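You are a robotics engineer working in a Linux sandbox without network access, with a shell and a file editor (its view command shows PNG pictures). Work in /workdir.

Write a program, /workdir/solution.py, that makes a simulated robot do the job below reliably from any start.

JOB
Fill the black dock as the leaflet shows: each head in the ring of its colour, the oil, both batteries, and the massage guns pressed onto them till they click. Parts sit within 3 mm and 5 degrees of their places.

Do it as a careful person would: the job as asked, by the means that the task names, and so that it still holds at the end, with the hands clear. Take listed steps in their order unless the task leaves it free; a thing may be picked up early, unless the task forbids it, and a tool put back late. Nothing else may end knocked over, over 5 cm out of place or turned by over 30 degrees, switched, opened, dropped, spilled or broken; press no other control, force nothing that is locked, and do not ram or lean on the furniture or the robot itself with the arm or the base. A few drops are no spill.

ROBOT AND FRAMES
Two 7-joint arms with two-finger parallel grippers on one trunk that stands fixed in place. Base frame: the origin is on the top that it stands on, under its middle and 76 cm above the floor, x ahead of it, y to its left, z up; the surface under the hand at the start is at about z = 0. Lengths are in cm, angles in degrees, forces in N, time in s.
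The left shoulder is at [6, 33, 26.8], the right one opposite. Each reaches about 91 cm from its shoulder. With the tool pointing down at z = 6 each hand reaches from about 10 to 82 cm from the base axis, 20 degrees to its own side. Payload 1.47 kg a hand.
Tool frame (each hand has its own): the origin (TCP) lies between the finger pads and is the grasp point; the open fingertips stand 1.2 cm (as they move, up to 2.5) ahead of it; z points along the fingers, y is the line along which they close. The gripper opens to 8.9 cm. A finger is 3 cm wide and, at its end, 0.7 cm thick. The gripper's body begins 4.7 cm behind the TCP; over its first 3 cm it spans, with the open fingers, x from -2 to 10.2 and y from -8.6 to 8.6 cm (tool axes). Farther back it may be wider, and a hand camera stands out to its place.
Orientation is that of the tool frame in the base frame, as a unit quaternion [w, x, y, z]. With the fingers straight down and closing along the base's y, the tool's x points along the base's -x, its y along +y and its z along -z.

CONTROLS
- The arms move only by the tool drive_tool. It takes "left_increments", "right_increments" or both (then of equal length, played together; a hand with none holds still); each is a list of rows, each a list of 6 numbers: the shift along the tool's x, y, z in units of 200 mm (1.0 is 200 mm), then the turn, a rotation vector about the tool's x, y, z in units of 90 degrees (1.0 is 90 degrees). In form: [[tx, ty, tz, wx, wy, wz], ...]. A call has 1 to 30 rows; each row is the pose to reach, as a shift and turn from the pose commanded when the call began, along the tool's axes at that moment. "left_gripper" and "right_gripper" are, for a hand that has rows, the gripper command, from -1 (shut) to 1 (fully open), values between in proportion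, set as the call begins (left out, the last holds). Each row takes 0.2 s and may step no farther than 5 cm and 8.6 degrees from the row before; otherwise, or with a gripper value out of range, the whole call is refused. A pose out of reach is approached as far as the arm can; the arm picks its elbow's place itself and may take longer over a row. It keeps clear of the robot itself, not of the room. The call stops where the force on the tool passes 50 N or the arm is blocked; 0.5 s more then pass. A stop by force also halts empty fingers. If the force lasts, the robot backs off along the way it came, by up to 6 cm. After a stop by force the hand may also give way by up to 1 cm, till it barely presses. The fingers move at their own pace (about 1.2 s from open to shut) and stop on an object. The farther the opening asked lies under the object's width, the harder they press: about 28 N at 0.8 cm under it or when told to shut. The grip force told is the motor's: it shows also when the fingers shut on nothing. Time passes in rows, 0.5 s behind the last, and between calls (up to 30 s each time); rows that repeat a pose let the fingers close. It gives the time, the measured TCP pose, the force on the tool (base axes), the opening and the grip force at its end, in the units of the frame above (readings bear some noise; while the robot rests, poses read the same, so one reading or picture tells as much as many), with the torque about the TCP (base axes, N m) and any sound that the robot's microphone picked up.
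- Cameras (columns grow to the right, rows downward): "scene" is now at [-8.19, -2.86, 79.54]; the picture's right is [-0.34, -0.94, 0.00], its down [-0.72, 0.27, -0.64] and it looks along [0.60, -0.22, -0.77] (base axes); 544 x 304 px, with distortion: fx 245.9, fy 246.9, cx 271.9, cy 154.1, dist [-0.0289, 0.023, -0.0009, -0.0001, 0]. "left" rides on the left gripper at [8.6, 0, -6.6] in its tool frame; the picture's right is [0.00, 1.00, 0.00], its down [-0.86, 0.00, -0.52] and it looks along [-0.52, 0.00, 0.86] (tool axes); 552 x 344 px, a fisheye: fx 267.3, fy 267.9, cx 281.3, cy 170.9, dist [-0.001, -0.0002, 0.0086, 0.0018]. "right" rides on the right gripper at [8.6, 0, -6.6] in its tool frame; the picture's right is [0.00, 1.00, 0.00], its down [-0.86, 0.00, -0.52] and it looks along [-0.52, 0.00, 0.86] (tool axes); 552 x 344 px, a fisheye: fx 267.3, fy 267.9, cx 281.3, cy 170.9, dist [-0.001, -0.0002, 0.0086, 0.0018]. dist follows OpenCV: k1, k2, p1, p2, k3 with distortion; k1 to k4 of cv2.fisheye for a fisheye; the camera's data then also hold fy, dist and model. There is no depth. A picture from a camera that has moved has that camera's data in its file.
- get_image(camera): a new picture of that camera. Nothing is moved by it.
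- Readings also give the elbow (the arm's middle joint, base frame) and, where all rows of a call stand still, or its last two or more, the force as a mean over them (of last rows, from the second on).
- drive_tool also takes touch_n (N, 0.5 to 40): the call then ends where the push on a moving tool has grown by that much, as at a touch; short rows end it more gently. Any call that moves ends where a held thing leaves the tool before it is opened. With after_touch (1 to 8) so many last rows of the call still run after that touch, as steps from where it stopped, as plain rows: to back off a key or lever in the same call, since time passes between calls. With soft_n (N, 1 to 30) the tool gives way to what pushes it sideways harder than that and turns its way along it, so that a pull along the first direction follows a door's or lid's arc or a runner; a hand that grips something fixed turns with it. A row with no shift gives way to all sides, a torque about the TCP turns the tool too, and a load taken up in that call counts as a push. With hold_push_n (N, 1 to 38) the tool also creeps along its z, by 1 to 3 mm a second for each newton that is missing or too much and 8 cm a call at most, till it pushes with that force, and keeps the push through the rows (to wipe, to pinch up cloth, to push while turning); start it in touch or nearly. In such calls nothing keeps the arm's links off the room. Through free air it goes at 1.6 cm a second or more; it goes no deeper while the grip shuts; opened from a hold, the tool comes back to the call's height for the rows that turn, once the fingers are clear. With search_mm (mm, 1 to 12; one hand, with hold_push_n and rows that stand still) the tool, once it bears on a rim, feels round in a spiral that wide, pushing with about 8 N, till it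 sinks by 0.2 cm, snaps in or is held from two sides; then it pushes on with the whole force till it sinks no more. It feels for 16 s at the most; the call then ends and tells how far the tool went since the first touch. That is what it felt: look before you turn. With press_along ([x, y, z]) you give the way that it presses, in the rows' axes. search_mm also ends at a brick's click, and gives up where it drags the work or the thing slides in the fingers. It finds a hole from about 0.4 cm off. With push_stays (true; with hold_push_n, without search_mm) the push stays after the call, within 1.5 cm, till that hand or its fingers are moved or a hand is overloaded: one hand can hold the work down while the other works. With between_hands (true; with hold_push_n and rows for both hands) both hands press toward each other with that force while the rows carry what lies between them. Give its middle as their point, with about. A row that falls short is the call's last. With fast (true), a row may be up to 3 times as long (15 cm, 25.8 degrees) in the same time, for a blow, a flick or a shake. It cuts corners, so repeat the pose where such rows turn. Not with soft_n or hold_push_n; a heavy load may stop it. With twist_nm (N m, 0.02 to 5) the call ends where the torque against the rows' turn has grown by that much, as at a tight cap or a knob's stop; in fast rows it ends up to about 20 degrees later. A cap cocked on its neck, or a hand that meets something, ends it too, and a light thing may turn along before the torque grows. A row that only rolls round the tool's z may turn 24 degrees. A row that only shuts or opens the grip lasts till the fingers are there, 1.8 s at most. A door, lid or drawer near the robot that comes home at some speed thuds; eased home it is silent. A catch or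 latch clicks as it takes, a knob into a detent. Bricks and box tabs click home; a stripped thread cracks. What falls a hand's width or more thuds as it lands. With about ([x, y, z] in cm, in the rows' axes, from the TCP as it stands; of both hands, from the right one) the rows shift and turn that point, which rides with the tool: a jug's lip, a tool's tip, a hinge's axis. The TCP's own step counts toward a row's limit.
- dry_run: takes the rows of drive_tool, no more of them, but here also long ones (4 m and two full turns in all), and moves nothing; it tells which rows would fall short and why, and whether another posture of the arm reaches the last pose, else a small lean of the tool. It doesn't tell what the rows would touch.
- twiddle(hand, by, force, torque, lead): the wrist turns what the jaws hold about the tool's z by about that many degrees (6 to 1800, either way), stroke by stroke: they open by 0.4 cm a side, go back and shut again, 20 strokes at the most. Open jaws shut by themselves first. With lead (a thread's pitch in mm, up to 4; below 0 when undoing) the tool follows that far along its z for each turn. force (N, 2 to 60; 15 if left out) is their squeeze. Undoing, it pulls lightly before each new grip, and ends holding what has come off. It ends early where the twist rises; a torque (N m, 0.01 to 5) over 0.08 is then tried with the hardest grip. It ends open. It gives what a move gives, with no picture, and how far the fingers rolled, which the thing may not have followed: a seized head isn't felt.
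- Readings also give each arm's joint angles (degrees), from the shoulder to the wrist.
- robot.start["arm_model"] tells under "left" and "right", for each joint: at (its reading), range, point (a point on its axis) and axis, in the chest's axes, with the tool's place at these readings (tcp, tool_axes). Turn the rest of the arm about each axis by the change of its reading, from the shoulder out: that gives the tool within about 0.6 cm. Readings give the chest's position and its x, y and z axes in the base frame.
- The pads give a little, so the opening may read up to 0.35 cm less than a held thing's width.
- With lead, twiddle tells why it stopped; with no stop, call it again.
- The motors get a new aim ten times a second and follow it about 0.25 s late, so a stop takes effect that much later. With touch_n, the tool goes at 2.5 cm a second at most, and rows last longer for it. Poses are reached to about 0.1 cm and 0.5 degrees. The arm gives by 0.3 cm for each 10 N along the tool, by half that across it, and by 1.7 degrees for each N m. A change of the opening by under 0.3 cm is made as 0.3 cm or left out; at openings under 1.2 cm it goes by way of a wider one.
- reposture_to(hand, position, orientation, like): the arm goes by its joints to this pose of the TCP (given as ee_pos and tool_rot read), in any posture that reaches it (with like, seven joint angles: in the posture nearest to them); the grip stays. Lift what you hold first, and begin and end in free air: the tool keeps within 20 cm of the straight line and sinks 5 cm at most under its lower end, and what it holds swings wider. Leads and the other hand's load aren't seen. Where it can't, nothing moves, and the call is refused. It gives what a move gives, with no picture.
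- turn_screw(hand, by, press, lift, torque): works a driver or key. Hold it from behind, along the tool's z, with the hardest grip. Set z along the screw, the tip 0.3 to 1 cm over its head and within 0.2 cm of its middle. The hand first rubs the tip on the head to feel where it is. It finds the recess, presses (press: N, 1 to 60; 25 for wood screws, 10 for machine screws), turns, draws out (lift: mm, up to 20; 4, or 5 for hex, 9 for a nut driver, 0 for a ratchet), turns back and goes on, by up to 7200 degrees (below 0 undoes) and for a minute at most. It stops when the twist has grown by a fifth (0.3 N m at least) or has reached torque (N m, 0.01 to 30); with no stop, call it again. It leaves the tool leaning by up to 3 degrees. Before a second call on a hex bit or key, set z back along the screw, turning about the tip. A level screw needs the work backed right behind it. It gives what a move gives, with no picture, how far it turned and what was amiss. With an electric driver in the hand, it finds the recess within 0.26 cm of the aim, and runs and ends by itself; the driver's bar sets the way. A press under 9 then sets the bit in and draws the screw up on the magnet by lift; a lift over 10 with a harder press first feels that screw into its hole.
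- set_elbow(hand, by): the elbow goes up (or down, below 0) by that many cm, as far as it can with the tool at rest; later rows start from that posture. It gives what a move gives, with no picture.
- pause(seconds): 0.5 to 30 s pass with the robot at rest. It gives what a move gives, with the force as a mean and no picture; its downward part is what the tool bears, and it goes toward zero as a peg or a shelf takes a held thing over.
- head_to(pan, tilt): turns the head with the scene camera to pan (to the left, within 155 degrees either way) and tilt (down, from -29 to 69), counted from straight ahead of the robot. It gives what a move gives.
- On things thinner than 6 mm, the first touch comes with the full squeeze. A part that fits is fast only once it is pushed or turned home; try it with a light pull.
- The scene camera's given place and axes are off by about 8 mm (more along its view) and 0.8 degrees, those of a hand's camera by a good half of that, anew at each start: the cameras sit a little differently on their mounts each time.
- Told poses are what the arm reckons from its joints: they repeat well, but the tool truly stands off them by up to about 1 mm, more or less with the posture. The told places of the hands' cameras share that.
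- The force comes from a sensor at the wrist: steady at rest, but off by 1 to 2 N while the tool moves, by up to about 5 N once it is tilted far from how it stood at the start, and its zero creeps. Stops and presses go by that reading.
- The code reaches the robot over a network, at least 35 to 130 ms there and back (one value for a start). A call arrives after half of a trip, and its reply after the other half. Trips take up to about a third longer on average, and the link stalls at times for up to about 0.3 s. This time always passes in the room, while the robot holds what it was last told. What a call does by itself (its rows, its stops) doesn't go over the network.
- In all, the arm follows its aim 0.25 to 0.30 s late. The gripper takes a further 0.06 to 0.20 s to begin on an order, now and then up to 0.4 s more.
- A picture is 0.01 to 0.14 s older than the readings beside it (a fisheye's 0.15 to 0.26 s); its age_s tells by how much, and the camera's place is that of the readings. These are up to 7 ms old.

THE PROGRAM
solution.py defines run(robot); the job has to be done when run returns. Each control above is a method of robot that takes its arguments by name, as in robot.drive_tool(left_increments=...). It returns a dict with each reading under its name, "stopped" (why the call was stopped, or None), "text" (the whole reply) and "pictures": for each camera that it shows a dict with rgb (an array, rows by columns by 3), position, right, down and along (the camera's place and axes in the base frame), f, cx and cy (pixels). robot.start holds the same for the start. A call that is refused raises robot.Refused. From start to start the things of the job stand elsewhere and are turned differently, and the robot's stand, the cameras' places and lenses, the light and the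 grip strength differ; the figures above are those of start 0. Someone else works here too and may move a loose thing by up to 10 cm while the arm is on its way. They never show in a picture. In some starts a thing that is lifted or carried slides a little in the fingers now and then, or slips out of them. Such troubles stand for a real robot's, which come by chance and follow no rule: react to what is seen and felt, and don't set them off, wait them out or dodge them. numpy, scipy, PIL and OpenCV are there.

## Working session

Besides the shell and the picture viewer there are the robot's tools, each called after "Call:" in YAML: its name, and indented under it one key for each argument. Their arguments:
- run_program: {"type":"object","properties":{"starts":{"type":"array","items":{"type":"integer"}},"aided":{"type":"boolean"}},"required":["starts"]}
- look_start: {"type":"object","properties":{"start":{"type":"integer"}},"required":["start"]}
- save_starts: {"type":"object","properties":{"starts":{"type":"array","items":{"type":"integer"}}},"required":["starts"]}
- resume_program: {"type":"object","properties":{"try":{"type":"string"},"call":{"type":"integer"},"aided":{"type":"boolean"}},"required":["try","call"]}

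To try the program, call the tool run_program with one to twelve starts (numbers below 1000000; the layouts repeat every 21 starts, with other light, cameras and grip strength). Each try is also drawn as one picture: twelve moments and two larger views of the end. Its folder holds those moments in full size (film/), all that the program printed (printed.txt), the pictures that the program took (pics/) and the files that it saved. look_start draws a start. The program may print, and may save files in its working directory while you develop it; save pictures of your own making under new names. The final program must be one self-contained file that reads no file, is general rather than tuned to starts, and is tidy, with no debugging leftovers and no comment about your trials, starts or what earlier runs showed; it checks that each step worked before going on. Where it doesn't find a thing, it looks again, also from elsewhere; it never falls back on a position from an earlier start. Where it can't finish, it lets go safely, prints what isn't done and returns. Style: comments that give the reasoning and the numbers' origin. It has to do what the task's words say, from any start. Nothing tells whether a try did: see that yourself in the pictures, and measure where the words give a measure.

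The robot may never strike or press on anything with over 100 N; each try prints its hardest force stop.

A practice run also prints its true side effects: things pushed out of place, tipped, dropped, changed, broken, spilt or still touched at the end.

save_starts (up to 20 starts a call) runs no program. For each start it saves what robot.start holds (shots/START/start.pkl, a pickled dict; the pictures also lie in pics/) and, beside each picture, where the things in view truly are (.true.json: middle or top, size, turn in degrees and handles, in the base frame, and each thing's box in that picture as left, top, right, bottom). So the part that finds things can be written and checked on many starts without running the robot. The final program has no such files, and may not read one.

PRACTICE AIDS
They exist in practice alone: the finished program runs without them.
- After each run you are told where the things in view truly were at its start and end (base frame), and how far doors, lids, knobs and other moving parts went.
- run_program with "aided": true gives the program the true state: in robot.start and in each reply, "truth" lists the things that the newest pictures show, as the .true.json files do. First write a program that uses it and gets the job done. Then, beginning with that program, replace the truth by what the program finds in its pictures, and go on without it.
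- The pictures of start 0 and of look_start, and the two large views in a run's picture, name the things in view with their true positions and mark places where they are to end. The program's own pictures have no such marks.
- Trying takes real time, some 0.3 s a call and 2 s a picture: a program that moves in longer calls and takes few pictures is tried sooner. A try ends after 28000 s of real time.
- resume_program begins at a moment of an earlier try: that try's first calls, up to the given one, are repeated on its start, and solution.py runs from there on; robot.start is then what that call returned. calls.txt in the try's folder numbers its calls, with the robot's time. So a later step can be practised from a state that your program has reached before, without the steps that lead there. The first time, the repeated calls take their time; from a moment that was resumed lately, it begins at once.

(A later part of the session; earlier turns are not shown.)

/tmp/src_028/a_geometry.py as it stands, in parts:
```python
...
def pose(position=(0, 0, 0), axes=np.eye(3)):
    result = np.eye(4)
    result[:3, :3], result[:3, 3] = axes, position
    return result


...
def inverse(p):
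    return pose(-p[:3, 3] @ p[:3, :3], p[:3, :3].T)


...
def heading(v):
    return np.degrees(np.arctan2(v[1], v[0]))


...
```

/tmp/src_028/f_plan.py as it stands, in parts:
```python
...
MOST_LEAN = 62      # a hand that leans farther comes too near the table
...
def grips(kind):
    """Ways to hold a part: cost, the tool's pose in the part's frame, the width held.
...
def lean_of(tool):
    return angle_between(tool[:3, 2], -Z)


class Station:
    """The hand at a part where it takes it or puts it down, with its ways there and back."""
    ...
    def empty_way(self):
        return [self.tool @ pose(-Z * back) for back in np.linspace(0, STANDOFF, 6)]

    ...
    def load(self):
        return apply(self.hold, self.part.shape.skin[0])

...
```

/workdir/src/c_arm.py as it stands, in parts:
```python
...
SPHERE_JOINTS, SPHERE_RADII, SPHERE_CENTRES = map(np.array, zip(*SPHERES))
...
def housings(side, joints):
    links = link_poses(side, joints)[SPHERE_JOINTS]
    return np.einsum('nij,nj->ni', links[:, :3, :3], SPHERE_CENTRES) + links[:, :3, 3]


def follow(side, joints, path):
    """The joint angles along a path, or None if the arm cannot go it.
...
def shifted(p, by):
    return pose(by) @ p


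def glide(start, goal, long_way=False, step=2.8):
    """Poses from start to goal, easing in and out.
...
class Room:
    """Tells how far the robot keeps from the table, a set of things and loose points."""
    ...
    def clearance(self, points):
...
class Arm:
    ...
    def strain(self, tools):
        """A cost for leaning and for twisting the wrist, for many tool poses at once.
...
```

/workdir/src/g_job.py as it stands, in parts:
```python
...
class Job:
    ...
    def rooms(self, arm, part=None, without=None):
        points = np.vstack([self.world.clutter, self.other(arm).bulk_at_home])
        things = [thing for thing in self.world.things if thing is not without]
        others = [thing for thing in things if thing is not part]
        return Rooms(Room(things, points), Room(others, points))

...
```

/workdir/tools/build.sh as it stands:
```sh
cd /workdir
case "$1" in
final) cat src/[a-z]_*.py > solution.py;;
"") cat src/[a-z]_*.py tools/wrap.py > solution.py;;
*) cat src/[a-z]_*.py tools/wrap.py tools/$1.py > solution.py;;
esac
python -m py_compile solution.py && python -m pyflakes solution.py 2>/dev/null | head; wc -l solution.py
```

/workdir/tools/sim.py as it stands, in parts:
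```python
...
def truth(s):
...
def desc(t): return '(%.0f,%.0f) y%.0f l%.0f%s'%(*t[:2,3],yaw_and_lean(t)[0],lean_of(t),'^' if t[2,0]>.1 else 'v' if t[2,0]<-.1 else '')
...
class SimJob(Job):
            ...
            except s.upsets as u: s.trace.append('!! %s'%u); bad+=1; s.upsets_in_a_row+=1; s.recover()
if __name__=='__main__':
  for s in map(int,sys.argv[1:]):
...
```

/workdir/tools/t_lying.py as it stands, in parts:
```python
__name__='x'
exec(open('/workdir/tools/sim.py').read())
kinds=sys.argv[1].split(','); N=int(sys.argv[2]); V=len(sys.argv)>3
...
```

```bash
cd /workdir; export OMP_NUM_THREADS=1; sh tools/build.sh; (timeout 560 python tools/sim.py 0 1 2 3 4 5 6 7 8 9 10 > /tmp/s1a.txt 2>&1 &) ; timeout 560 python tools/sim.py 11 12 13 14 15 16 17 18 19 20 > /tmp/s1b.txt 2>&1; sleep 15; cat /tmp/s1a.txt /tmp/s1b.txt | cut -c1-200
```

```text
2095 solution.py
0 29s undone []
    cus1.9 wed2.6 gun1.9 for1.9 bul1.2 fla1.2 bal1.9 oil2.6 bat1.2 bat1.2 gun2.6 gun2.6
    gun d1.9 r (53,3) y-86 l15v c0.9 -> stand(42,-8) y-150 l15v c1.6 q[ 2.  1. 66.]
1 22s undone []
    cus1.9 wed2.6 for1.9 bul1.2 fla1.2 bal1.9 oil2.6 bat1.2 bat1.2 gun2.6 gun2.6
    flat d1.2 r (63,18) y-145 l30^ c1.2 -> DOCK(60,-22) y156 l30^ c0.7 q[-16. -47.  19.]
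2 30s undone []
    cus1.9 wed2.6 for1.9 bul1.2 fla1.2 bal1.9 oil2.6 bat1.2 bat1.2 gun0.7 gun2.6
    flat d1.2 r (64,16) y-148 l30^ c1.3 -> DOCK(66,-21) y161 l30^ c0.7 q[-14. -36.  18.]
    ball d1.9 r (65,0) y-178 l0 c0.5 -> DOCK(66,-28) y-169 l0 c1.0 q[ 4. -3. 54.]
    gun d0.7 l (55,2) y5 l16^ c0.3 -> DOCK(54,-11) y-94 l75v c0.4 q[22. 88. 55.]
3 24s undone []
    cus1.9 wed2.6 gun2.6 for2.6 for1.9 bul1.2 fla1.2 bal1.9 oil2.6 bat1.2 bat1.2 gun2.6 gun2.6
    gun d2.6 r (57,7) y-88 l0 c1.2 -> stand(46,-8) y-150 l0 c1.6 q[ 0. -0. 47.]
    fork d2.6 l (64,5) y118 l0 c1.6 -> stand(46,-20) y120 l0 c1.6 q[ 20. -16.  64.]
    flat d1.2 r (65,14) y-148 l30^ c1.2 -> DOCK(69,-22) y166 l30^ c0.7 q[ -6. -36.  17.]
4 58s undone []
    cus1.9 wed1.9 for1.9 bul1.2 fla1.2 bal1.9 oil2.6 bat1.2 bat0.7 gun2.6 gun2.6
    fork d1.9 l (64,9) y-158 l0 c0.4 -> DOCK(48,-20) y89 l0 c1.0 q[ 35. -29.  70.]
    flat d1.2 l (67,16) y90 l30^ c1.3 -> DOCK(55,-25) y119 l30^ c0.7 q[-1. 16. 24.]
5 25s undone []
    cus1.9 wed2.6 for2.6 for1.9 bul1.2 fla0.7 bal1.9 oil2.6 bat1.2 bat1.2 gun2.6 gun2.6
    fork d2.6 l (66,2) y170 l0 c0.1 -> stand(42,12) y120 l0 c1.6 q[29. -2. 39.]
6 32s undone []
    cus1.9 wed1.9 for1.9 bul1.2 fla1.2 bal1.9 oil2.6 bat1.2 bat1.2 gun0.8 gun2.6
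    flat d1.2 r (63,17) y-142 l30^ c1.3 -> DOCK(63,-20) y150 l30^ c0.7 q[-20. -38.  24.]
    gun d0.8 r (54,5) y150 l32v c0.2 -> DOCK(50,-11) y90 l60^ c0.6 q[-10. -34. 100.]
7 37s undone []
    cus1.9 wed2.6 for1.2 for1.9 bul1.2 fla1.2 bal1.9 oil2.6 bat1.2 bat1.2 gun2.6 gun2.6
    fork d1.2 l (67,10) y99 l0 c0.5 -> stand(50,-0) y150 l0 c1.4 q[13. -7. 50.]
    flat d1.2 l (67,16) y90 l30^ c1.3 -> DOCK(63,-19) y150 l30^ c0.7 q[-16.   8.  26.]
    battery d1.2 r (58,18) y-90 l15^ c0.4 -> DOCK(50,-27) y-90 l15^ c1.0 q[ 0. 22. 43.]
8 66s undone []
    cus1.9 wed2.6 for1.9 bul1.2 fla1.2 bal1.9 oil2.6 bat1.2 bat1.2 gun2.6 gun2.6
    cushion d1.9 r (66,-49) y162 l0 c0.5 -> DOCK(63,-22) y-168 l0 c1.0 q[12. -7. 52.]
    flat d1.2 l (66,16) y94 l30^ c1.3 -> DOCK(56,-28) y132 l30^ c0.7 q[-9. 10. 29.]
    battery d1.2 r (59,-62) y93 l15^ c0.4 -> DOCK(61,-14) y-168 l15^ c1.0 q[ 18. -17.  29.]
    battery d1.2 l (57,17) y94 l0 c1.0 -> DOCK(47,-17) y-168 l0 c1.1 q[ 9. -7. 61.]
9 35s undone []
    cus1.9 wed2.6 gun2.6 for1.9 bul1.2 fla1.2 bal1.9 oil2.6 bat1.2 bat1.2 gun2.6 gun2.6
    gun d2.6 r (58,8) y-90 l0 c1.1 -> stand(46,-40) y180 l0 c1.6 q[-16.  -1.  44.]
    flat d1.2 r (66,15) y-150 l30^ c1.3 -> DOCK(59,-26) y115 l30^ c0.7 q[-14. -36.  45.]
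10 33s undone []
    cus1.9 wed2.6 for1.9 bul1.2 fla0.7 bal1.9 oil2.6 bat1.2 bat1.2 gun2.6 gun2.6
    flat d0.7 l (65,17) y172 l15^ c1.4 -> DOCK(54,-25) y132 l15^ c1.0 q[ 21. -23.  53.]
    battery d1.2 r (57,18) y-83 l15^ c0.4 -> DOCK(47,-12) y177 l15^ c1.0 q[ -8. -18.  25.]
11 369s undone [1, 2, 3, 4, 5, 6, 7, 8, 9, 10]
    gun1.9 cus1.9
    gun d1.9 r (58,-52) y-92 l15v c1.6 -> stand(46,-40) y180 l15v c1.6 q[ 0. -3. 64.]
    !! no way to take the wedge
    !! no way to take the wedge
    !! no way to take the wedge
12 21s undone []
    cus1.9 wed2.6 for1.9 bul1.2 fla1.2 bal1.9 oil2.6 bat1.2 bat1.2 gun2.6 gun2.6
    battery d1.2 r (57,14) y-92 l15^ c0.4 -> DOCK(54,-33) y-97 l15^ c1.0 q[10. 19. 44.]
```

```bash
cd /workdir; cat /tmp/s0b.txt | cut -c1-200; diff /tmp/src_028/c_arm.py src/c_arm.py; cat tools/moves.py; python tools/moves.py 02 | tail -40
```

```text
11 75s undone []
    cus1.9 wed2.6 for1.9 bul1.2 fla1.2 bal1.9 oil2.6 bat1.2 bat1.2 gun2.6 gun2.6
    flat d1.2 l (66,14) y152 l0 c1.6 -> DOCK(57,-13) y133 l0 c1.0 q[ 18. -15.  69.]
    battery d1.2 l (57,17) y92 l15^ c1.6 -> DOCK(49,-26) y178 l15^ c1.0 q[  1. -15.  59.]
12 19s undone []
    cus1.9 wed2.6 for1.9 bul1.2 fla1.2 bal1.9 oil2.6 bat1.2 bat1.2 gun2.6 gun2.6
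    battery d1.2 r (57,14) y-92 l15^ c0.4 -> DOCK(54,-33) y-97 l15^ c1.0 q[10. 19. 44.]
13 23s undone []
    cus1.9 wed2.6 for1.9 bul1.2 fla1.2 bal1.9 oil2.6 bat1.2 bat1.2 gun1.2 gun1.2 gun2.6
    gun d1.2 l (50,-1) y154 l2 c0.2 -> lay(36,13) y150 l0 c1.4 q[28.  4. 34.]
    gun d1.2 r (36,12) y-30 l30^ c0.8 -> DOCK(51,-17) y-94 l60v c0.6 q[-17. -32.  95.]
14 23s undone []
    cus1.9 wed2.6 for1.9 bul1.2 fla1.2 bal1.9 oil2.6 bat1.2 bat1.2 gun0.5 gun1.2 gun2.6
    gun d0.5 r (59,4) y-120 l4 c0.1 -> lay(45,3) y150 l0 c1.6 q[13. -7. 45.]
    gun d1.2 r (44,4) y-30 l30v c0.8 -> DOCK(52,-12) y86 l60^ c0.6 q[-22. -26. 100.]
15 29s undone []
    cus1.9 wed2.6 gun1.9 for1.9 bul1.2 fla1.2 bal1.9 oil2.6 bat1.2 bat2.6 bat1.2 gun2.6 gun2.6
    gun d1.9 r (57,10) y-94 l0 c1.1 -> stand(46,-44) y150 l0 c1.6 q[-21.  -1.  45.]
    flat d1.2 r (66,16) y-154 l30^ c1.3 -> DOCK(61,-20) y153 l30^ c0.7 q[-43. -17.  17.]
    battery d2.6 r (58,20) y-94 l30^ c1.3 -> stand(46,8) y-90 l30^ c1.5 q[40. 19. 18.]
16 29s undone []
    cus1.9 wed2.6 for1.9 bul1.2 fla1.2 bal1.9 oil2.6 bat1.2 bat2.6 bat1.2 gun0.7 gun2.6
    flat d1.2 r (66,17) y-149 l30^ c1.2 -> DOCK(69,-19) y155 l30^ c0.7 q[-21. -25.  23.]
    battery d2.6 r (58,21) y-93 l30^ c1.3 -> stand(46,0) y-90 l30^ c1.5 q[36. 39. 23.]
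    gun d0.7 l (55,7) y-20 l17^ c0.2 -> DOCK(55,-12) y-85 l75v c0.1 q[24. 99. 47.]
17 21s undone []
    cus1.9 wed2.6 for1.9 bul1.2 fla1.2 bal1.9 oil2.6 bat1.2 bat1.2 gun2.6 gun2.6
    battery d1.2 r (58,14) y-89 l15^ c0.4 -> DOCK(54,-34) y95 l15^ c1.0 q[-10. -19.  44.]
18 23s undone []
    cus1.9 wed2.6 for1.9 bul1.2 fla1.2 bal1.9 oil2.6 bat1.2 bat1.2 gun2.6 gun2.6
    flat d1.2 l (65,16) y92 l30^ c1.4 -> DOCK(57,-27) y115 l30^ c0.7 q[-0. 16. 31.]
    battery d1.2 r (57,17) y-88 l15^ c0.4 -> DOCK(51,-14) y175 l15^ c1.0 q[-11. -14.  25.]
19 25s undone []
    cus1.9 wed2.6 gun1.9 for1.9 bul1.2 fla1.2 bal1.9 oil2.6 bat1.2 bat1.2 gun2.6 gun2.6
    gun d1.9 r (57,3) y-92 l15v c1.6 -> stand(42,12) y-120 l15v c1.6 q[ 8. -7. 81.]
20 54s undone []
    cus1.9 wed2.6 for1.9 bul1.2 fla1.2 bal1.9 oil2.6 bat1.2 bat2.6 bat1.2 gun2.6 gun2.6
    fork d1.9 l (67,9) y180 l15^ c1.3 -> DOCK(57,-14) y-171 l15^ c1.0 q[ 12. -26.  55.]
    flat d1.2 l (66,17) y180 l15^ c1.5 -> DOCK(53,-22) y144 l15^ c1.0 q[ 21. -26.  48.]
    battery d1.2 r (58,-60) y89 l15^ c0.4 -> DOCK(65,-13) y-81 l15^ c1.0 q[ 38. -12.  54.]
    battery d2.6 l (58,19) y-90 l0 c1.3 -> stand(46,4) y150 l0 c1.6 q[ 32. -15.  43.]
21,23c21,22
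< # In long reaches the first two pass close over the leaflet.
< HOUSINGS = [(1, 3.0, [(0, 8, 0), (0, 8, 11)]),
<             (1, 5.1, [(0, 0, 4), (0, 0, 12), (0, 0, 20)]),
---
> # In long reaches the first passes close over the leaflet.
> HOUSINGS = [(1, 5.6, [(0, 6, 0), (0, 6, 8), (0, 0, 9), (0, 0, 20)]),
190c189,193
<         centres = housings(self.side, np.array(self.HOMES[self.side][1]))
---
>         """Points round the waiting arm and its foot. The robot keeps its arms some 2 cm apart."""
>         foot = SHOULDERS[self.side] - np.outer((0, 7, 14, 21), Z)
>         centres = np.vstack([housings(self.side, np.array(self.HOMES[self.side][1])), foot])
>         radii = np.r_[SPHERE_RADII, [7] * len(foot)] + 2
>         ways = unit(np.array(list(itertools.product((-1, 0, 1), repeat=3))))
192c195
<                          + [centres + np.outer(SPHERE_RADII, way) for way in (X, -X, Y, -Y, -Z)])
---
>                          + [centres + np.outer(radii, way) for way in ways])
235,236d237
<             if reply['stopped']:
<                 break
237a239,241
>             # A call that falls short tells of no stop, but the next rows would begin elsewhere.
>             if reply['stopped'] or gap(self.tool, base)[0] > 1:
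>                 break
exec(open('/workdir/tools/dev.py').read())
for d in sorted(sum([glob.glob('/workdir/runs/%s*'%a) for a in sys.argv[1:]],[])):
    last={}; out=[]; held=collections.defaultdict(int)
    for f in sorted(glob.glob(d+'/p_[0-9][0-9][0-9].pkl'))[:120]:
        D=pickle.load(open(f,'rb')); n=int(f[-7:-4])
        if 'things' not in D: break
        if D.get('load'): held[D['load']]=n
        for u in D['truth']:
            k=kind_of(u['name']) or u['name']; c=np.array(u['centre']); key=u['name']
            L=last.setdefault(key,[])
            m=[i for i,(p,_) in enumerate(L) if np.linalg.norm(p-c)<.6]
            if m: L[m[0]]=(c,n); continue
            if len(L)>=(2 if k in('gun','battery') else 1) and held[k]<=max(t for _,t in L)-2 and held[k]<n-1:
                p=min(L,key=lambda x:np.linalg.norm(x[0]-c)); out.append('%d %s %s (seen %d)'%(n,k,(c-p[0]).round(1),p[1]))
            L.append((c,n))
    print(d[14:],*out,sep=' | ')
021_start34
021_start40
021_start44
021_start56
021_start60
021_start62
022_start63
022_start64
022_start67 | 13 cushion [-6.7 -4.4 -1.7] (seen 12)
022_start68
022_start70
022_start71
023_start67
024_start67
025_start67
026_start72
026_start73
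026_start74
026_start75
026_start78
026_start79
026_start80
026_start84
027_start102
027_start103 | 26 leaflet [0.7 0.7 0. ] (seen 2)
027_start85
027_start87
027_start88 | 42 leaflet [0.3 0.8 0. ] (seen 30)
027_start89
027_start91
027_start92
028_start100
028_start106 | 41 leaflet [ 1.4 -8.   0. ] (seen 39)
028_start109
028_start124
028_start86
028_start90
028_start97 | 53 leaflet [ 0.6 -0.6  0. ] (seen 42)
028_start98
029_start106
```

```bash
cd /workdir; export OMP_NUM_THREADS=1; pkill -f tools/sim.py; cat > /tmp/t11.py <<'EOF'
import sys
sys.argv=sys.argv[:1]
exec(open('/workdir/tools/sim.py').read().replace("if __name__=='__main__':","if 0:"))
for s in (11,19,20,8,4):
    T=truth(s)
    for t in T:
        if t.kind in('leaflet','wedge','cushion','bullet','dock'): print(s,t.kind,t.pose[:3,3].round(1),round(heading(t.pose[:3,0])))
T=truth(11); j=SimJob(T); arm=j.right
w=[t for t in T if t.kind=='wedge'][0]
room=j.rooms(arm,w)
leaf=Room([j.world.leaflet],np.zeros((1,3))+1000)
res=[]
for cost,grip,width in grips('wedge'):
    tool=w.pose@grip
    if lean_of(tool)<MOST_LEAN and abs(tool[2,1])<.45 and np.isfinite(arm.strain(tool)[0]):
        st=Station(w,w.pose,inverse(grip),width,True)
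        c=st.clearance(room.others)
        if c<.12: continue
        over=shifted(st.empty_way[-1],Z*5)
        q=follow('right',arm.joints,glide(arm.tool,over)+st.empty_way[::-1])
        if q is None: res.append((cost,desc(tool),c,None)); continue
        q=q[-1]; cen=housings('right',q)
        d=leaf.tree.query(cen)[0]-SPHERE_RADII
        d2=room.whole.tree.query(cen)[0]-SPHERE_RADII
        res.append((cost,desc(tool),round(c,1),q.round(),d.min().round(1),d.argmin(),d2.min().round(1),d2.argmin()))
for r in res[:40]: print(r)
EOF
python /tmp/t11.py
```

```text
11 dock [ 56.8 -20.    0. ] 178
11 bullet [ 67.  -44.1   0.4] 88
11 wedge [ 66.4 -60.1   0.4] 88
11 cushion [ 66.2 -49.3   0.4] 13
11 leaflet [ 21.4 -13.7   0.1] 88
19 dock [ 57.9 -25.6   0. ] 89
19 bullet [ 66.4 -45.6   0.4] 93
19 wedge [ 67.4 -61.5   0.4] 93
19 cushion [ 66.9 -53.6   0.4] 93
19 leaflet [ 21.1 -18.2   0.1] 88
20 dock [ 60.  -20.8   0. ] -81
20 bullet [ 66.9 -41.8   0.4] 89
20 wedge [ 66.6 -57.8   0.4] 89
20 cushion [ 66.8 -49.8   0.4] 89
20 leaflet [21.3 -8.7  0.1] 85
8 dock [ 55.3 -21.8   0. ] 12
8 bullet [ 66.5 -43.8   0.4] 93
8 wedge [ 67.4 -59.8   0.4] 93
8 cushion [ 66.  -49.4   0.4] 117
8 leaflet [21.9 -9.4  0.1] 90
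4 dock [ 55.4 -18.3   0. ] -1
4 bullet [ 66.2 -39.4   0.4] 92
4 wedge [ 66.8 -55.4   0.4] 92
4 cushion [ 65.9 -50.    0.4] -166
4 leaflet [ 22.1 -12.1   0.1] 93
(0, '(66,-60) y178 l0', np.float64(1.6), array([-23.,  49.,  -2.,  73.,   1.,  58., -23.]), np.float64(-0.7), np.int64(2), np.float64(-0.7), np.int64(2))
(10, '(66,-60) y178 l0', np.float64(1.6), array([-23.,  48.,  -2.,  73.,   1.,  59., -23.]), np.float64(-0.7), np.int64(2), np.float64(-0.7), np.int64(2))
(30, '(66,-60) y178 l0', np.float64(1.6), array([-23.,  47.,  -2.,  73.,   1.,  60., -23.]), np.float64(-0.6), np.int64(2), np.float64(-0.6), np.int64(2))
(80, '(66,-60) y178 l0', np.float64(1.6), array([-23.,  47.,  -2.,  73.,   1.,  60., -23.]), np.float64(-0.6), np.int64(2), np.float64(-0.6), np.int64(2))
(120, '(67,-60) y178 l0', np.float64(1.6), array([-23.,  49.,  -1.,  70.,   1.,  61., -23.]), np.float64(-0.8), np.int64(2), np.float64(-0.8), np.int64(2))
(120, '(66,-60) y178 l0', np.float64(1.6), array([-23.,  45.,  -2.,  76.,   1.,  59., -23.]), np.float64(-0.5), np.int64(1), np.float64(-0.5), np.int64(1))
(170, '(67,-60) y178 l0', np.float64(1.6), array([-23.,  49.,  -1.,  69.,   1.,  62., -22.]), np.float64(-0.8), np.int64(2), np.float64(-0.8), np.int64(2))
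(170, '(65,-60) y178 l0', np.float64(1.6), array([-23.,  45.,  -2.,  76.,   1.,  59., -23.]), np.float64(-0.4), np.int64(1), np.float64(-0.4), np.int64(1))
(0, '(66,-60) y178 l15^', np.float64(1.6), array([-25.,  40.,  -0.,  93.,  11.,  33., -32.]), np.float64(-0.3), np.int64(1), np.float64(-0.3), np.int64(1))
(10, '(66,-60) y178 l15^', np.float64(1.6), array([-25.,  39.,  -0.,  94.,  11.,  34., -32.]), np.float64(-0.3), np.int64(1), np.float64(-0.3), np.int64(1))
(30, '(66,-60) y178 l15^', np.float64(1.6), array([-25.,  38.,  -1.,  94.,  11.,  35., -32.]), np.float64(-0.3), np.int64(1), np.float64(-0.3), np.int64(1))
(80, '(66,-60) y178 l15^', np.float64(1.6), array([-25.,  37.,  -1.,  95.,  11.,  35., -32.]), np.float64(-0.2), np.int64(1), np.float64(-0.2), np.int64(1))
(120, '(67,-60) y178 l15^', np.float64(1.6), array([-25.,  38.,  -1.,  92.,  11.,  36., -31.]), np.float64(-0.3), np.int64(1), np.float64(-0.3), np.int64(1))
(120, '(65,-60) y178 l15^', np.float64(1.6), array([-25.,  36.,  -1.,  97.,  12.,  34., -33.]), np.float64(-0.2), np.int64(1), np.float64(-0.2), np.int64(1))
(170, '(67,-60) y178 l15^', np.float64(1.6), array([-25.,  38.,  -1.,  92.,  11.,  37., -31.]), np.float64(-0.3), np.int64(1), np.float64(-0.3), np.int64(1))
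(170, '(65,-60) y178 l15^', np.float64(1.6), array([-25.,  35.,  -1.,  97.,  12.,  34., -33.]), np.float64(-0.2), np.int64(1), np.float64(-0.2), np.int64(1))
(30, '(66,-60) y178 l30^', np.float64(0.4), array([-29.,  34.,   5., 107.,  37.,  14., -57.]), np.float64(-0.4), np.int64(1), np.float64(-0.4), np.int64(1))
(80, '(66,-60) y178 l30^', np.float64(0.7), array([-29.,  33.,   5., 107.,  37.,  15., -57.]), np.float64(-0.3), np.int64(1), np.float64(-0.3), np.int64(1))
(120, '(66,-60) y178 l30^', np.float64(1.3), array([-28.,  34.,   5., 106.,  35.,  15., -55.]), np.float64(-0.3), np.int64(1), np.float64(-0.3), np.int64(1))
(170, '(66,-60) y178 l30^', np.float64(1.6), array([-28.,  34.,   4., 106.,  35.,  16., -55.]), np.float64(-0.3), np.int64(1), np.float64(-0.3), np.int64(1))
(170, '(65,-60) y178 l30^', np.float64(0.2), array([-29.,  32.,   5., 109.,  40.,  14., -60.]), np.float64(-0.3), np.int64(1), np.float64(-0.3), np.int64(1))
(30, '(66,-60) y-2 l30v', np.float64(0.3574542160856815), None)
(80, '(66,-60) y-2 l30v', np.float64(0.6395698045853031), None)
(120, '(66,-60) y-2 l30v', np.float64(0.8167271746593903), None)
(170, '(65,-60) y-2 l30v', np.float64(0.2016210449237743), None)
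(170, '(66,-60) y-2 l30v', np.float64(0.8167271746593832), None)
(0, '(66,-60) y-2 l15v', np.float64(0.8167271746593832), None)
(10, '(66,-60) y-2 l15v', np.float64(1.0209521480676187), None)
(30, '(66,-60) y-2 l15v', np.float64(1.2699174512693112), None)
(80, '(66,-60) y-2 l15v', np.float64(1.5608558081288957), None)
(120, '(65,-60) y-2 l15v', np.float64(1.579171254276065), None)
(120, '(67,-60) y-2 l15v', np.float64(1.4620153916125507), None)
(170, '(65,-60) y-2 l15v', np.float64(1.6), None)
(170, '(67,-60) y-2 l15v', np.float64(1.6), None)
(0, '(66,-60) y-2 l0', np.float64(1.6), None)
(10, '(66,-60) y-2 l0', np.float64(1.6), None)
(30, '(66,-60) y-2 l0', np.float64(1.6), None)
(80, '(66,-60) y-2 l0', np.float64(1.6), None)
(120, '(66,-60) y-2 l0', np.float64(1.6), None)
(120, '(67,-60) y-2 l0', np.float64(1.6), None)
```

```bash
cd /workdir; cat tools/wrap.py; ls runs | tail -50; ls runs/027_start103 | head -20; head -30 runs/027_start103/log.txt | cut -c1-220; ls -t /tmp/*.py | head
```

```text
# ======================= development only =======================
import sys, pickle, time, traceback
np.set_printoptions(precision=2, suppress=True, linewidth=200)
NAME={'massage gun dock':'dock','massage oil bottle':'oil','gun battery':'battery','massage gun':'gun','massage gun dock leaflet':'leaflet'}
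def kind_of(n): return NAME.get(n) or ('tray' if n.endswith('parts tray') else n.split()[0] if n.endswith('massage head') else None)
DEV=dict(n=0,calls=0,job=None,t0=time.time(),truth=[])
def log(*a):
    j=DEV['job']; print('[c%d t%.0f r%.0f]'%(DEV['calls'],j.arm.readings['time'] if j else 0,time.time()-DEV['t0']),*a)
def terr(t,p=None):
    p=t.pose if p is None else p
    c=[u for u in DEV['truth'] if kind_of(u['name'])==t.kind]
    if not c: return ''
    ce=apply(p,t.shape.centre); u=min(c,key=lambda u:np.linalg.norm(np.array(u['centre'])-ce))
    return 'err%s y%.0f t%.0f/%s'%((ce-u['centre']).round(2),wrap(heading(p[:3,0])-u['yaw'],t.shape.period or 1e-9),angle_between(p[:3,2],Z),u.get('tilt'))
_call=Arm.call
def call(self,control,**kw):
    if DEV['calls']>800: raise SystemError('dev cutoff')
    DEV['calls']+=1; q0=self.joints; r=_call(self,control,**kw)
    if control=='get_image': DEV['pic']=r['pictures'][self.side]; DEV['truth']=r.get('truth') or []
    if control=='set_elbow': log('   elbow',q0.round(),self.joints.round())
    if kw.get('search_mm'): log('   SEARCH',r['text'][:420].replace('\n',' '))
    if r.get('stopped') or r.get('heard'): log('  ',control,'STOP',r.get('stopped'),'HEARD',r.get('heard'),'F',self.reading('wrist_force'),'w',self.opening,self.tool[:3,3])
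    return r
Arm.call=call
_View=View.__init__
def vinit(self,picture,arm):
    _View(self,picture,arm); DEV['n']+=1; self.n=DEV['n']; w=DEV['job'].world
    pickle.dump(dict(pic=picture,truth=DEV['truth'],side=arm.side,tool=arm.tool,opening=arm.opening,joints=arm.joints,mount=arm.mount,load=arm.load.kind if arm.load else None,hold=arm.hold,
        things=[(t.kind,t.pose,t in w.dock.riders) for t in w.things],cluttered=w.cluttered,calls=DEV['calls']),open('p_%03d.pkl'%self.n,'wb'))
View.__init__=vinit
_judge=judge
def judge(thing,views,scene,*a):
    s=_judge(thing,views,scene,*a); f=sys._getframe(1).f_code.co_name
    if f=='check': DEV['chk'].append((thing,s,thing.pose))
    elif f!='trials': DEV.setdefault('j',[]).append('%.2f'%s[0])
    else: thing.best=max(getattr(thing,'best',0),s[0])
    return s
_check=World.check
def check(self,views,target):
    DEV['chk']=[]; before={t:t.pose for t in self.things}; ok=_check(self,views,target)
    log(' check',[v.n for v in views],' | '.join('%s%s %.2f/%d d%.2f a%.1f %s'%('LOST ' if t not in self.things else '',t.kind,*s,np.linalg.norm(apply(p,t.shape.centre)-apply(before[t],t.shape.centre)),gap(p,before[t])[1],terr(t,p) if np.linalg.norm((t.centre-target)[:2])<1 or t.kind=='dock' or t not in self.things or len(views)>1 else '') for t,s,p in DEV['chk'] if s[1])); return ok
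World.check=check
_search=World.search
def search(self,views,target,things):
    before=list(self.things)
    things=[t for t in things if t not in self.things]
    for t in things: t.best=0
    _search(self,views,target,things)
    log(' search',[v.n for v in views],np.round(target),'not:',' '.join('%s %.2f'%(t.kind,t.best) for t in things if t not in self.things),'hunches',np.round(self.hunches).tolist())
    for t in self.things:
        if t not in before and t in things: print('      found %s %.2f'%(t.kind,t.best),t.centre,'yaw %.0f tilt %.0f'%(heading(t.pose[:3,0]),t.tilt),terr(t),'RIDER' if t in self.dock.riders else '')
World.search=search
_mh=measure_hold
def measure_hold(view,scene):
    h=view.arm.hold; DEV['j']=[]; ok=_mh(view,scene); a=view.arm; c=a.load.shape.centre
    log(' hold',view.n,a.load.kind,DEV['j'],'d',apply(a.hold,c)-apply(h,c),'rot',np.degrees(spin(a.hold@inverse(h))).round(1),'w%.2f'%a.opening,terr(a.load)); return ok
_feel=Arm.feel
def feel(self,goal,force,**kw):
    r=_feel(self,goal,force,**kw); log(' feel left %.2f'%r,'F',self.reading('wrist_force'),'off',self.tool[:3,3]-goal[:3,3]); return r
Arm.feel=feel
def desc(t): return '%s y%.0f l%.0f'%(t[:3,3].round(1),yaw_and_lean(t)[0],lean_of(t))
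def traced(name):
    f=getattr(Job,name)
    def g(self,*a,**k):
        x=''
        if name in('take','lower'): x='%s %s c%.2f'%(a[0].part.kind,desc(a[0].tool),a[0].clearance(self.rooms(self.arm,a[0].part).others))+(' SPOT' if name=='lower' and not a[1] else '')+' q%s'%self.arm.joints.round()
        if name in('fetch','press'): x=a[0]
        DEV['j']=[]; log(name,self.arm.side[0],x); r=f(self,*a,**k)
        if name=='calibrate': log(' mount',self.arm.mount[:3,3],np.degrees(spin(self.arm.mount)),DEV['j'],terr(self.world.dock))
        return r
    setattr(Job,name,g)
for n_ in 'calibrate get_bearings survey inspect fetch take put lower press recover go_home'.split(): traced(n_)
_drive=Arm.drive
def drive(self,path,opening=None,**o):
    r=_drive(self,path,opening,**o)
    if sys._getframe(1).f_code.co_name=='press': log('   press F',self.reading('wrist_force'),self.tool[:3,3])
    return r
Arm.drive=drive
_init=Job.__init__
def init(self,robot): _init(self,robot); DEV['job']=self
Job.__init__=init
_run=run
def run(robot):
    out=sys.stdout; sys.stdout=open('log.txt','w',buffering=1); DEV.update(n=0,calls=0,t0=time.time())
    try: _run(robot)
    except Exception: traceback.print_exc(file=sys.stdout)
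    log('end'); sys.stdout.close(); sys.stdout=out
    L=open('log.txt').read().splitlines(); print('\n'.join([l[:130] for l in L if l.startswith('Looking')][:3]+L[-2:]))
019_start3
019_start41
020_start31
020_start32
020_start33
020_start36
020_start38
020_start46
021_start24
021_start27
021_start34
021_start40
021_start44
021_start56
021_start60
021_start62
022_start63
022_start64
022_start67
022_start68
022_start70
022_start71
023_start67
024_start67
025_start67
026_start72
026_start73
026_start74
026_start75
026_start78
026_start79
026_start80
026_start84
027_start102
027_start103
027_start85
027_start87
027_start88
027_start89
027_start91
027_start92
028_start100
028_start106
028_start109
028_start124
028_start86
028_start90
028_start97
028_start98
029_start106
calls.txt
film
film.png
log.txt
p_001.pkl
p_002.pkl
p_003.pkl
p_004.pkl
p_005.pkl
p_006.pkl
p_007.pkl
p_008.pkl
p_009.pkl
p_010.pkl
p_011.pkl
p_012.pkl
p_013.pkl
p_014.pkl
p_015.pkl
p_016.pkl
[c4 t10 r7] calibrate r 
[c4 t10 r7] get_bearings r 
[c7 t14 r12]  search [1] [ 56 -25   0] not:  hunches []
      found dock 0.87 [ 58.21 -25.32   1.42] yaw 89 tilt 0 err[0.31 0.28 0.02] y-0 t0/0 
[c10 t20 r17]  search [2] [ 32 -12   5] not:  hunches []
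      found leaflet 0.88 [ 24.56 -18.98  13.25] yaw 88 tilt 0 err[ 1.56 -0.68 -0.05] y-0 t0/0 
[c11 t22 r19]    elbow [-1. 11. 28. 86. -1. 92. 27.] [-1. 11. 28. 86. -1. 92. 27.]
[c20 t42 r35]  mount [0.18 0.29 0.47] [-0.07  0.09  0.07] ['0.86', '0.87', '0.80', '0.86', '0.90', '0.81'] err[-0.03  0.05  0.02] y-0 t0/0
[c20 t42 r35] survey r 
[c30 t67 r121]  search [6, 7, 8] [ 60 -50   3] not: battery 0.35 gun 0.27 ball 0.43 flat 0.00 fork 0.43 tray 0.24 hunches []
      found oil 0.64 [ 57.51 -43.49   5.37] yaw -2 tilt 0 err[-0.09  0.01 -0.03] y0 t0/0 
      found battery 0.45 [ 58.75 -64.47   4.01] yaw 93 tilt 0 err[-0.05  0.03 -0.09] y0 t0/0 
      found gun 0.85 [ 58.14 -54.05   5.95] yaw -177 tilt 0 err[-0.06 -0.05 -0.05] y0 t0/0 
      found bullet 0.81 [ 66.36 -45.57   3.81] yaw -12 tilt 0 err[-0.04  0.03  0.01] y-0 t0/0 
      found wedge 0.66 [ 67.28 -61.56   3.58] yaw 93 tilt 0 err[-0.12 -0.06 -0.02] y0 t0/0 
      found cushion 0.58 [ 66.84 -53.56   3.45] yaw 18 tilt 0 err[-0.06  0.04 -0.05] y-0 t0/0 
      found tray 0.88 [ 62.11 -53.79   0.95] yaw 93 tilt 0 err[-0.09  0.01 -0.05] y0 t0/0 
[c30 t67 r121]  check [6, 7, 8] oil 0.84/3 d0.01 a0.3 err[-0.08  0.01 -0.03] y0 t0/0 | battery 0.73/3 d0.00 a0.1 err[-0.05  0.03 -0.09] y0 t0/0 | gun 0.84/3 d0.00 a0.0 err[-0.06 -0.05 -0.05] y0 t0/0 | bullet 0.85/3 d0.01
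[c39 t110 r171]  search [9, 10, 11] [60  4  3] not:  hunches []
      found battery 0.59 [57.56 12.79  4.01] yaw 88 tilt 0 err[-0.04 -0.01 -0.09] y0 t0/0 
      found gun 0.87 [57.24  2.35  5.95] yaw -2 tilt 0 err[-0.06  0.05 -0.05] y-0 t0/0 
      found ball 0.89 [65.66 -5.89  3.84] yaw 17 tilt 0 err[-0.04  0.01 -0.06] y0 t0/0 
      found flat 0.89 [66.18 10.12  2.98] yaw -8 tilt 0 err[-0.02  0.02 -0.02] y0 t0/0 
      found fork 0.89 [64.18  0.68  3.65] yaw 14 tilt 0 err[-0.02  0.08  0.05] y-0 t0/0 
      found tray 0.78 [61.11  2.15  0.95] yaw 88 tilt 0 err[-0.19 -0.15 -0.05] y0 t0/0 
[c39 t110 r172]  check [9, 10, 11] battery 0.64/3 d0.00 a0.1 err[-0.04 -0.01 -0.09] y0 t0/0 | gun 0.86/3 d0.01 a0.0 err[-0.07  0.05 -0.05] y-0 t0/0 | ball 0.98/3 d0.00 a1.2 err[-0.04  0.01 -0.06] y0 t0/0 | flat 0.98/3 d0
[c40 t119 r177]    elbow [ 18.  45.  33.  62. -19.  78. -68.] [ 24.  43.  23.  62. -11.  76. -71.]
[c40 t119 r177] LAYS {np.str_('fork'), np.str_('ball'), np.str_('cushion')}
[c40 t119 r193] take r cushion [ 67.5 -52.2   6.2] y-116 l30 c1.60 q[ 24.  43.  23.  62. -11.  76. -71.]
[c43 t136 r205]  check [12] oil 0.75/1 d0.06 a0.6  | battery 0.93/1 d0.12 a2.0  | gun 0.87/1 d0.03 a0.2  | bullet 0.89/1 d0.06 a1.9  | wedge 0.79/1 d0.07 a0.8  | cushion 0.61/1 d0.08 a1.1 err[-0.02  0.11 -0.05] y0 t0/0 |
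/tmp/t11.py
/tmp/e2.py
/tmp/e.py
/tmp/c.py
/tmp/b.py
/tmp/a.py
/tmp/t_l2.py
/tmp/d4.py
/tmp/d3.py
/tmp/d2.py
```

```bash
cd /workdir; cat /tmp/c.py; echo ------; cat /tmp/b.py; echo -----; head -12 runs/027_start103/calls.txt | cut -c1-300; grep -n "LAYS\|take\|lower" runs/027_start103/log.txt | cut -c1-150 | head -20
```

```text
import glob,re,numpy as np
for f in sorted(glob.glob('runs/02[0-8]*/log.txt')):
    if '022_start63' in f or f[5:8] in('023','024','025'): continue
    prev=''
    for l in open(f).read().splitlines():
        m=re.search(r"hold (\d+) (\w+) (\[.*?\]) d \[(.*?)\] rot \[(.*?)\] w\S+ (.*)",l)
        if m:
            rot=np.array(m[5].split(),float); t=re.search(r't(\d+)/(\d+)',m[6])
            if np.abs(rot).max()>4 or (t and abs(int(t[1])-int(t[2]))>5 and prev!='bad'): print(f[5:-8],m[1],m[2],prev,m[3].replace("'",""),'rot%.0f'%rot[1],m[6])
            prev='bad' if t and abs(int(t[1])-int(t[2]))>5 else 'seen'
        elif '] take' in l: prev='first'
        elif 'did not go' in l: prev='miss'
------
exec(open('/workdir/tools/sim.py').read())
EDGE=np.linspace((-21,6.2,26.5),(21,6.2,26.5),85)
free=[];hit=[]
for d in sorted(glob.glob('runs/0[12]*_start*')):
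    if int(d[5:8])<19 or '028_start106' in d or '029' in d: continue
    L=None; Ds=[pickle.load(open(f,'rb')) for f in sorted(glob.glob(d+'/p_*.pkl'))[:130]]
    for D in Ds: D.pop('pic')
    seg=[]
    for n,D in enumerate(Ds):
        t=[t for t in D['truth'] if 'leaflet' in t['name']]
        if t:
            s=(tuple(t[0]['centre']),t[0]['yaw'])
            if L and seg:
                if s==L: free+=seg
                else: hit.append((d[5:],seg))
            seg=[]
            E=apply(pose((*s[0][:2],0))@turn(Z,s[1]),EDGE); L=s
        if not L or n+1==len(Ds) or D['side']!='right': continue
        N=Ds[n+1]; tool=D['tool']; q=D['joints']
        if not D['load'] and N['load']: goal=tool@pose(Z*7)
        elif D['load'] and not N['load']: goal=shifted(tool,-4*Z)
        else: goal=tool
        P=ik(D['side'],q,glide(tool,goal)) or []
        for q in [q]+P[-1:]: seg.append((q,E,d[5:],n+1))
pickle.dump((free,hit),open('/tmp/leaf_fh.pkl','wb'))
-----
1 1.0 s drive_tool
2 4.4 s reposture_to
3 5.5 s drive_tool
4 9.8 s reposture_to
5 13.3 s drive_tool
6 14.5 s pause
7 14.6 s get_image
8 18.7 s drive_tool
9 19.8 s pause
10 19.9 s get_image
11 21.6 s set_elbow
12 27.3 s drive_tool
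28:[c40 t119 r177] LAYS {np.str_('fork'), np.str_('ball'), np.str_('cushion')}
29:[c40 t119 r193] take r cushion [ 67.5 -52.2   6.2] y-116 l30 c1.60 q[ 24.  43.  23.  62. -11.  76. -71.]
36:[c53 t160 r230] lower r cushion [ 46.1 -53.3   3.5] y90 l60 c0.95 SPOT q[ 20.  21. -24. 136. -74.  54. 149.]
42:[c63 t187 r253] take r cushion [ 45.8 -53.3   3. ] y89 l60 c0.37 q[-19.  -6.  -1. 102.   0.  84. -20.]
49:[c76 t220 r283] lower r cushion [ 60.6 -19.2   6.7] y134 l30 c0.87 q[-29.  51.  49.  82. -11.  77.  63.]
57:[c84 t236 r302] take r wedge [ 67.3 -61.5   6. ] y-176 l0 c1.60 q[-8. 46. 15. 70. 13. 85. 48.]
64:[c96 t261 r326] lower r wedge [ 59.3 -25.6   6.5] y179 l0 c0.87 q[-10.  23.  20. 110. -10.  49.  16.]
68:[c102 t274 r341] take r fork [64.7 -1.3  6.7] y104 l45 c0.40 q[-10.  20.  20. 109.  -8.  53.  15.]
75:[c116 t308 r371] lower r fork [39.2 13.7  3. ] y150 l50 c0.33 SPOT q[ 62.  41.  12.  95. -60.  74. 135.]
81:[c126 t335 r395] take r fork [40.5 12.8  2.7] y150 l6 c0.17 q[-19.  -6.  -1. 102.  -0.  84. -19.]
89:[c141 t370 r426] lower r fork [34.9 10.7  2.7] y-60 l5 c0.29 SPOT q[  7.  33.  51. 117. -31.  43. -44.]
97:[c153 t398 r450] take r fork [34.8 10.6  2.6] y-59 l6 c0.12 q[-18.  -6.  -1. 102.  -0.  84. -20.]
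105:[c167 t426 r476] lower r fork [42.9 10.6  2.8] y-59 l6 c0.32 SPOT q[ 39.  30.  10. 105.   1.  44. -74.]
111:[c177 t451 r502] take r fork [42.9 10.6  2.6] y-60 l7 c0.15 q[-18.  -6.  -1. 102.  -0.  84. -19.]
119:[c191 t480 r529] lower r fork [34.8 10.5  2.8] y-60 l5 c0.34 SPOT q[ 38.  22.  18. 118.  -4.  38. -63.]
125:[c201 t506 r553] take r fork [34.8 10.6  2.7] y-61 l7 c0.16 q[-17.  -6.  -2. 102.  -0.  84. -20.]
133:[c215 t534 r576] lower r fork [42.8 10.5  2.8] y-60 l5 c0.30 SPOT q[ 39.  30.  10. 106.   0.  44. -72.]
139:[c226 t562 r601] take r fork [42.9 10.6  2.6] y-61 l6 c0.14 q[-18.  -6.  -2. 102.   0.  84. -20.]
147:[c240 t590 r626] lower r fork [34.8 10.6  2.7] y-60 l5 c0.23 SPOT q[ 37.  23.  19. 118.  -4.  38. -63.]
153:[c250 t615 r648] take r fork [34.8 10.6  2.6] y-60 l6 c0.16 q[-16.  -6.  -4. 102.  -0.  84. -20.]
```

```bash
cd /workdir; export OMP_NUM_THREADS=1; cat > /tmp/t12.py <<'EOF'
import sys
sys.argv=sys.argv[:1]
exec(open('/workdir/tools/sim.py').read().replace("if __name__=='__main__':","if 0:"))
free,hit=pickle.load(open('/tmp/leaf_fh.pkl','rb'))
def cl(q,E):
    c=housings('right',q); d=np.linalg.norm(c[:,None]-E[None],axis=2).min(1)-SPHERE_RADII
    return d.min(),d.argmin()
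F=sorted([(*cl(q,E),d,n,q.round()) for q,E,d,n in free],key=lambda x:x[0])
print(len(F),'free; <1:',sum(f[0]<1 for f in F),'<0.5',sum(f[0]<.5 for f in F),'<0',sum(f[0]<0 for f in F))
for f in F[:25]: print('%.2f'%f[0],*f[1:])
print('hits')
for d,seg in hit:
    S=sorted([(*cl(q,E),n,q.round()) for q,E,_,n in seg],key=lambda x:x[0])[:2]
    print(d,len(seg),[('%.2f'%s[0],*s[1:]) for s in S])
EOF
python /tmp/t12.py
```

```text
7516 free; <1: 54 <0.5 17 <0 7
-0.34 2 019_start41 16 [-20.  47.  -3.  76.   3.  57. -23.]
-0.34 2 021_start62 27 [-21.  47.  -3.  77.   3.  57. -22.]
-0.09 2 021_start62 28 [-20.  44.  -3.  74.   2.  62. -22.]
-0.09 2 021_start62 28 [-20.  44.  -3.  74.   2.  62. -22.]
-0.08 2 019_start41 17 [-20.  44.  -3.  74.   3.  62. -23.]
-0.08 2 019_start41 17 [-20.  44.  -3.  74.   3.  62. -23.]
-0.06 2 021_start40 16 [-21.  53.  -6.  66.   5.  61. -32.]
0.09 2 021_start62 27 [-20.  42.  -3.  73.   2.  65. -22.]
0.10 2 019_start41 16 [-20.  42.  -3.  73.   3.  65. -23.]
0.17 2 021_start40 17 [-22.  50.  -6.  64.   5.  66. -32.]
0.17 2 021_start40 17 [-22.  50.  -6.  64.   5.  66. -32.]
0.30 2 021_start40 16 [-22.  49.  -6.  62.   5.  70. -32.]
0.34 1 021_start62 15 [-28.  28. -25.  87.  25.  52.  22.]
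0.34 1 021_start62 15 [-28.  28. -25.  87.  25.  52.  22.]
0.43 2 026_start74 24 [-20.  49.  -5.  73.   5.  59. -27.]
0.45 1 021_start62 51 [-24.  33.  -4. 100.   3.  47.  60.]
0.49 1 019_start41 41 [-24.  33.  -5. 100.   4.  47.  60.]
0.53 7 019_start41 20 [ 35.  56.   4.  63. -16.  50.  46.]
0.54 3 027_start91 16 [-23.  50.   1.  71.  -1.  59. -30.]
0.55 2 028_start124 20 [-26.  43.  -0.  87.  13.  37. -41.]
0.56 2 019_start41 12 [-13.  42.  -3.  85.   3.  53.  -0.]
0.68 1 021_start62 52 [-23.  30.  -5.  98.   3.  52.  61.]
0.68 1 021_start62 52 [-23.  30.  -5.  98.   3.  53.  61.]
0.69 3 019_start28 17 [-20.  50.  -3.  71.   3.  60. -31.]
0.70 3 020_start32 19 [-15.  50. -14.  73.  12.  59. -28.]
hits
019_start13 2 [('5.80', np.int64(0), 51, array([ -2.,   2.,   2., 132.,  -0.,  47., -87.])), ('5.80', np.int64(0), 51, array([ -2.,   2.,   2., 132.,  -0.,  47., -87.]))]
019_start28 6 [('-1.07', np.int64(7), 21, array([  5.,  66.,  36.,  62.,  15.,  49., -90.])), ('-0.51', np.int64(7), 22, array([  4.,  62.,  37.,  62.,  15.,  52., -88.]))]
027_start103 48 [('-0.51', np.int64(2), 18, array([-28.,  54.,  48.,  84., -12.,  73.,  62.])), ('-0.49', np.int64(2), 20, array([-30.,  53.,   9.,  67.,  -8.,  61., -25.]))]
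027_start88 24 [('0.15', np.int64(3), 39, array([-21.,  62.,  36.,  49.,  -8.,  96.,  51.])), ('0.15', np.int64(3), 39, array([-21.,  62.,  36.,  49.,  -8.,  96.,  51.]))]
027_start89 2 [('7.28', np.int64(7), 21, array([ 15.,  32.,  22.,  92., -14.,  59.,  47.])), ('7.28', np.int64(7), 21, array([ 15.,  32.,  22.,  92., -14.,  59.,  47.]))]
027_start91 2 [('0.23', np.int64(3), 41, array([-21.,  53.,  45.,  78.,  -7.,  69.,  76.])), ('0.23', np.int64(3), 41, array([-20.,  53.,  45.,  78.,  -7.,  68.,  76.]))]
028_start86 8 [('-0.27', np.int64(3), 56, array([-45.,  60.,  -9.,  51.,  41., 102.,  45.])), ('0.43', np.int64(3), 56, array([-39.,  55., -10.,  68.,  42.,  90.,  40.]))]
028_start97 22 [('-0.07', np.int64(1), 50, array([-58.,  42.,   4.,  82.,  22.,  95.,  30.])), ('-0.07', np.int64(1), 50, array([-58.,  42.,   4.,  82.,  22.,  95.,  30.]))]
028_start98 2 [('0.91', np.int64(3), 42, array([ -17.,   58.,   56.,  110.,   24.,   38., -116.])), ('1.44', np.int64(3), 42, array([ -19.,   54.,   59.,  111.,   25.,   40., -113.]))]
```

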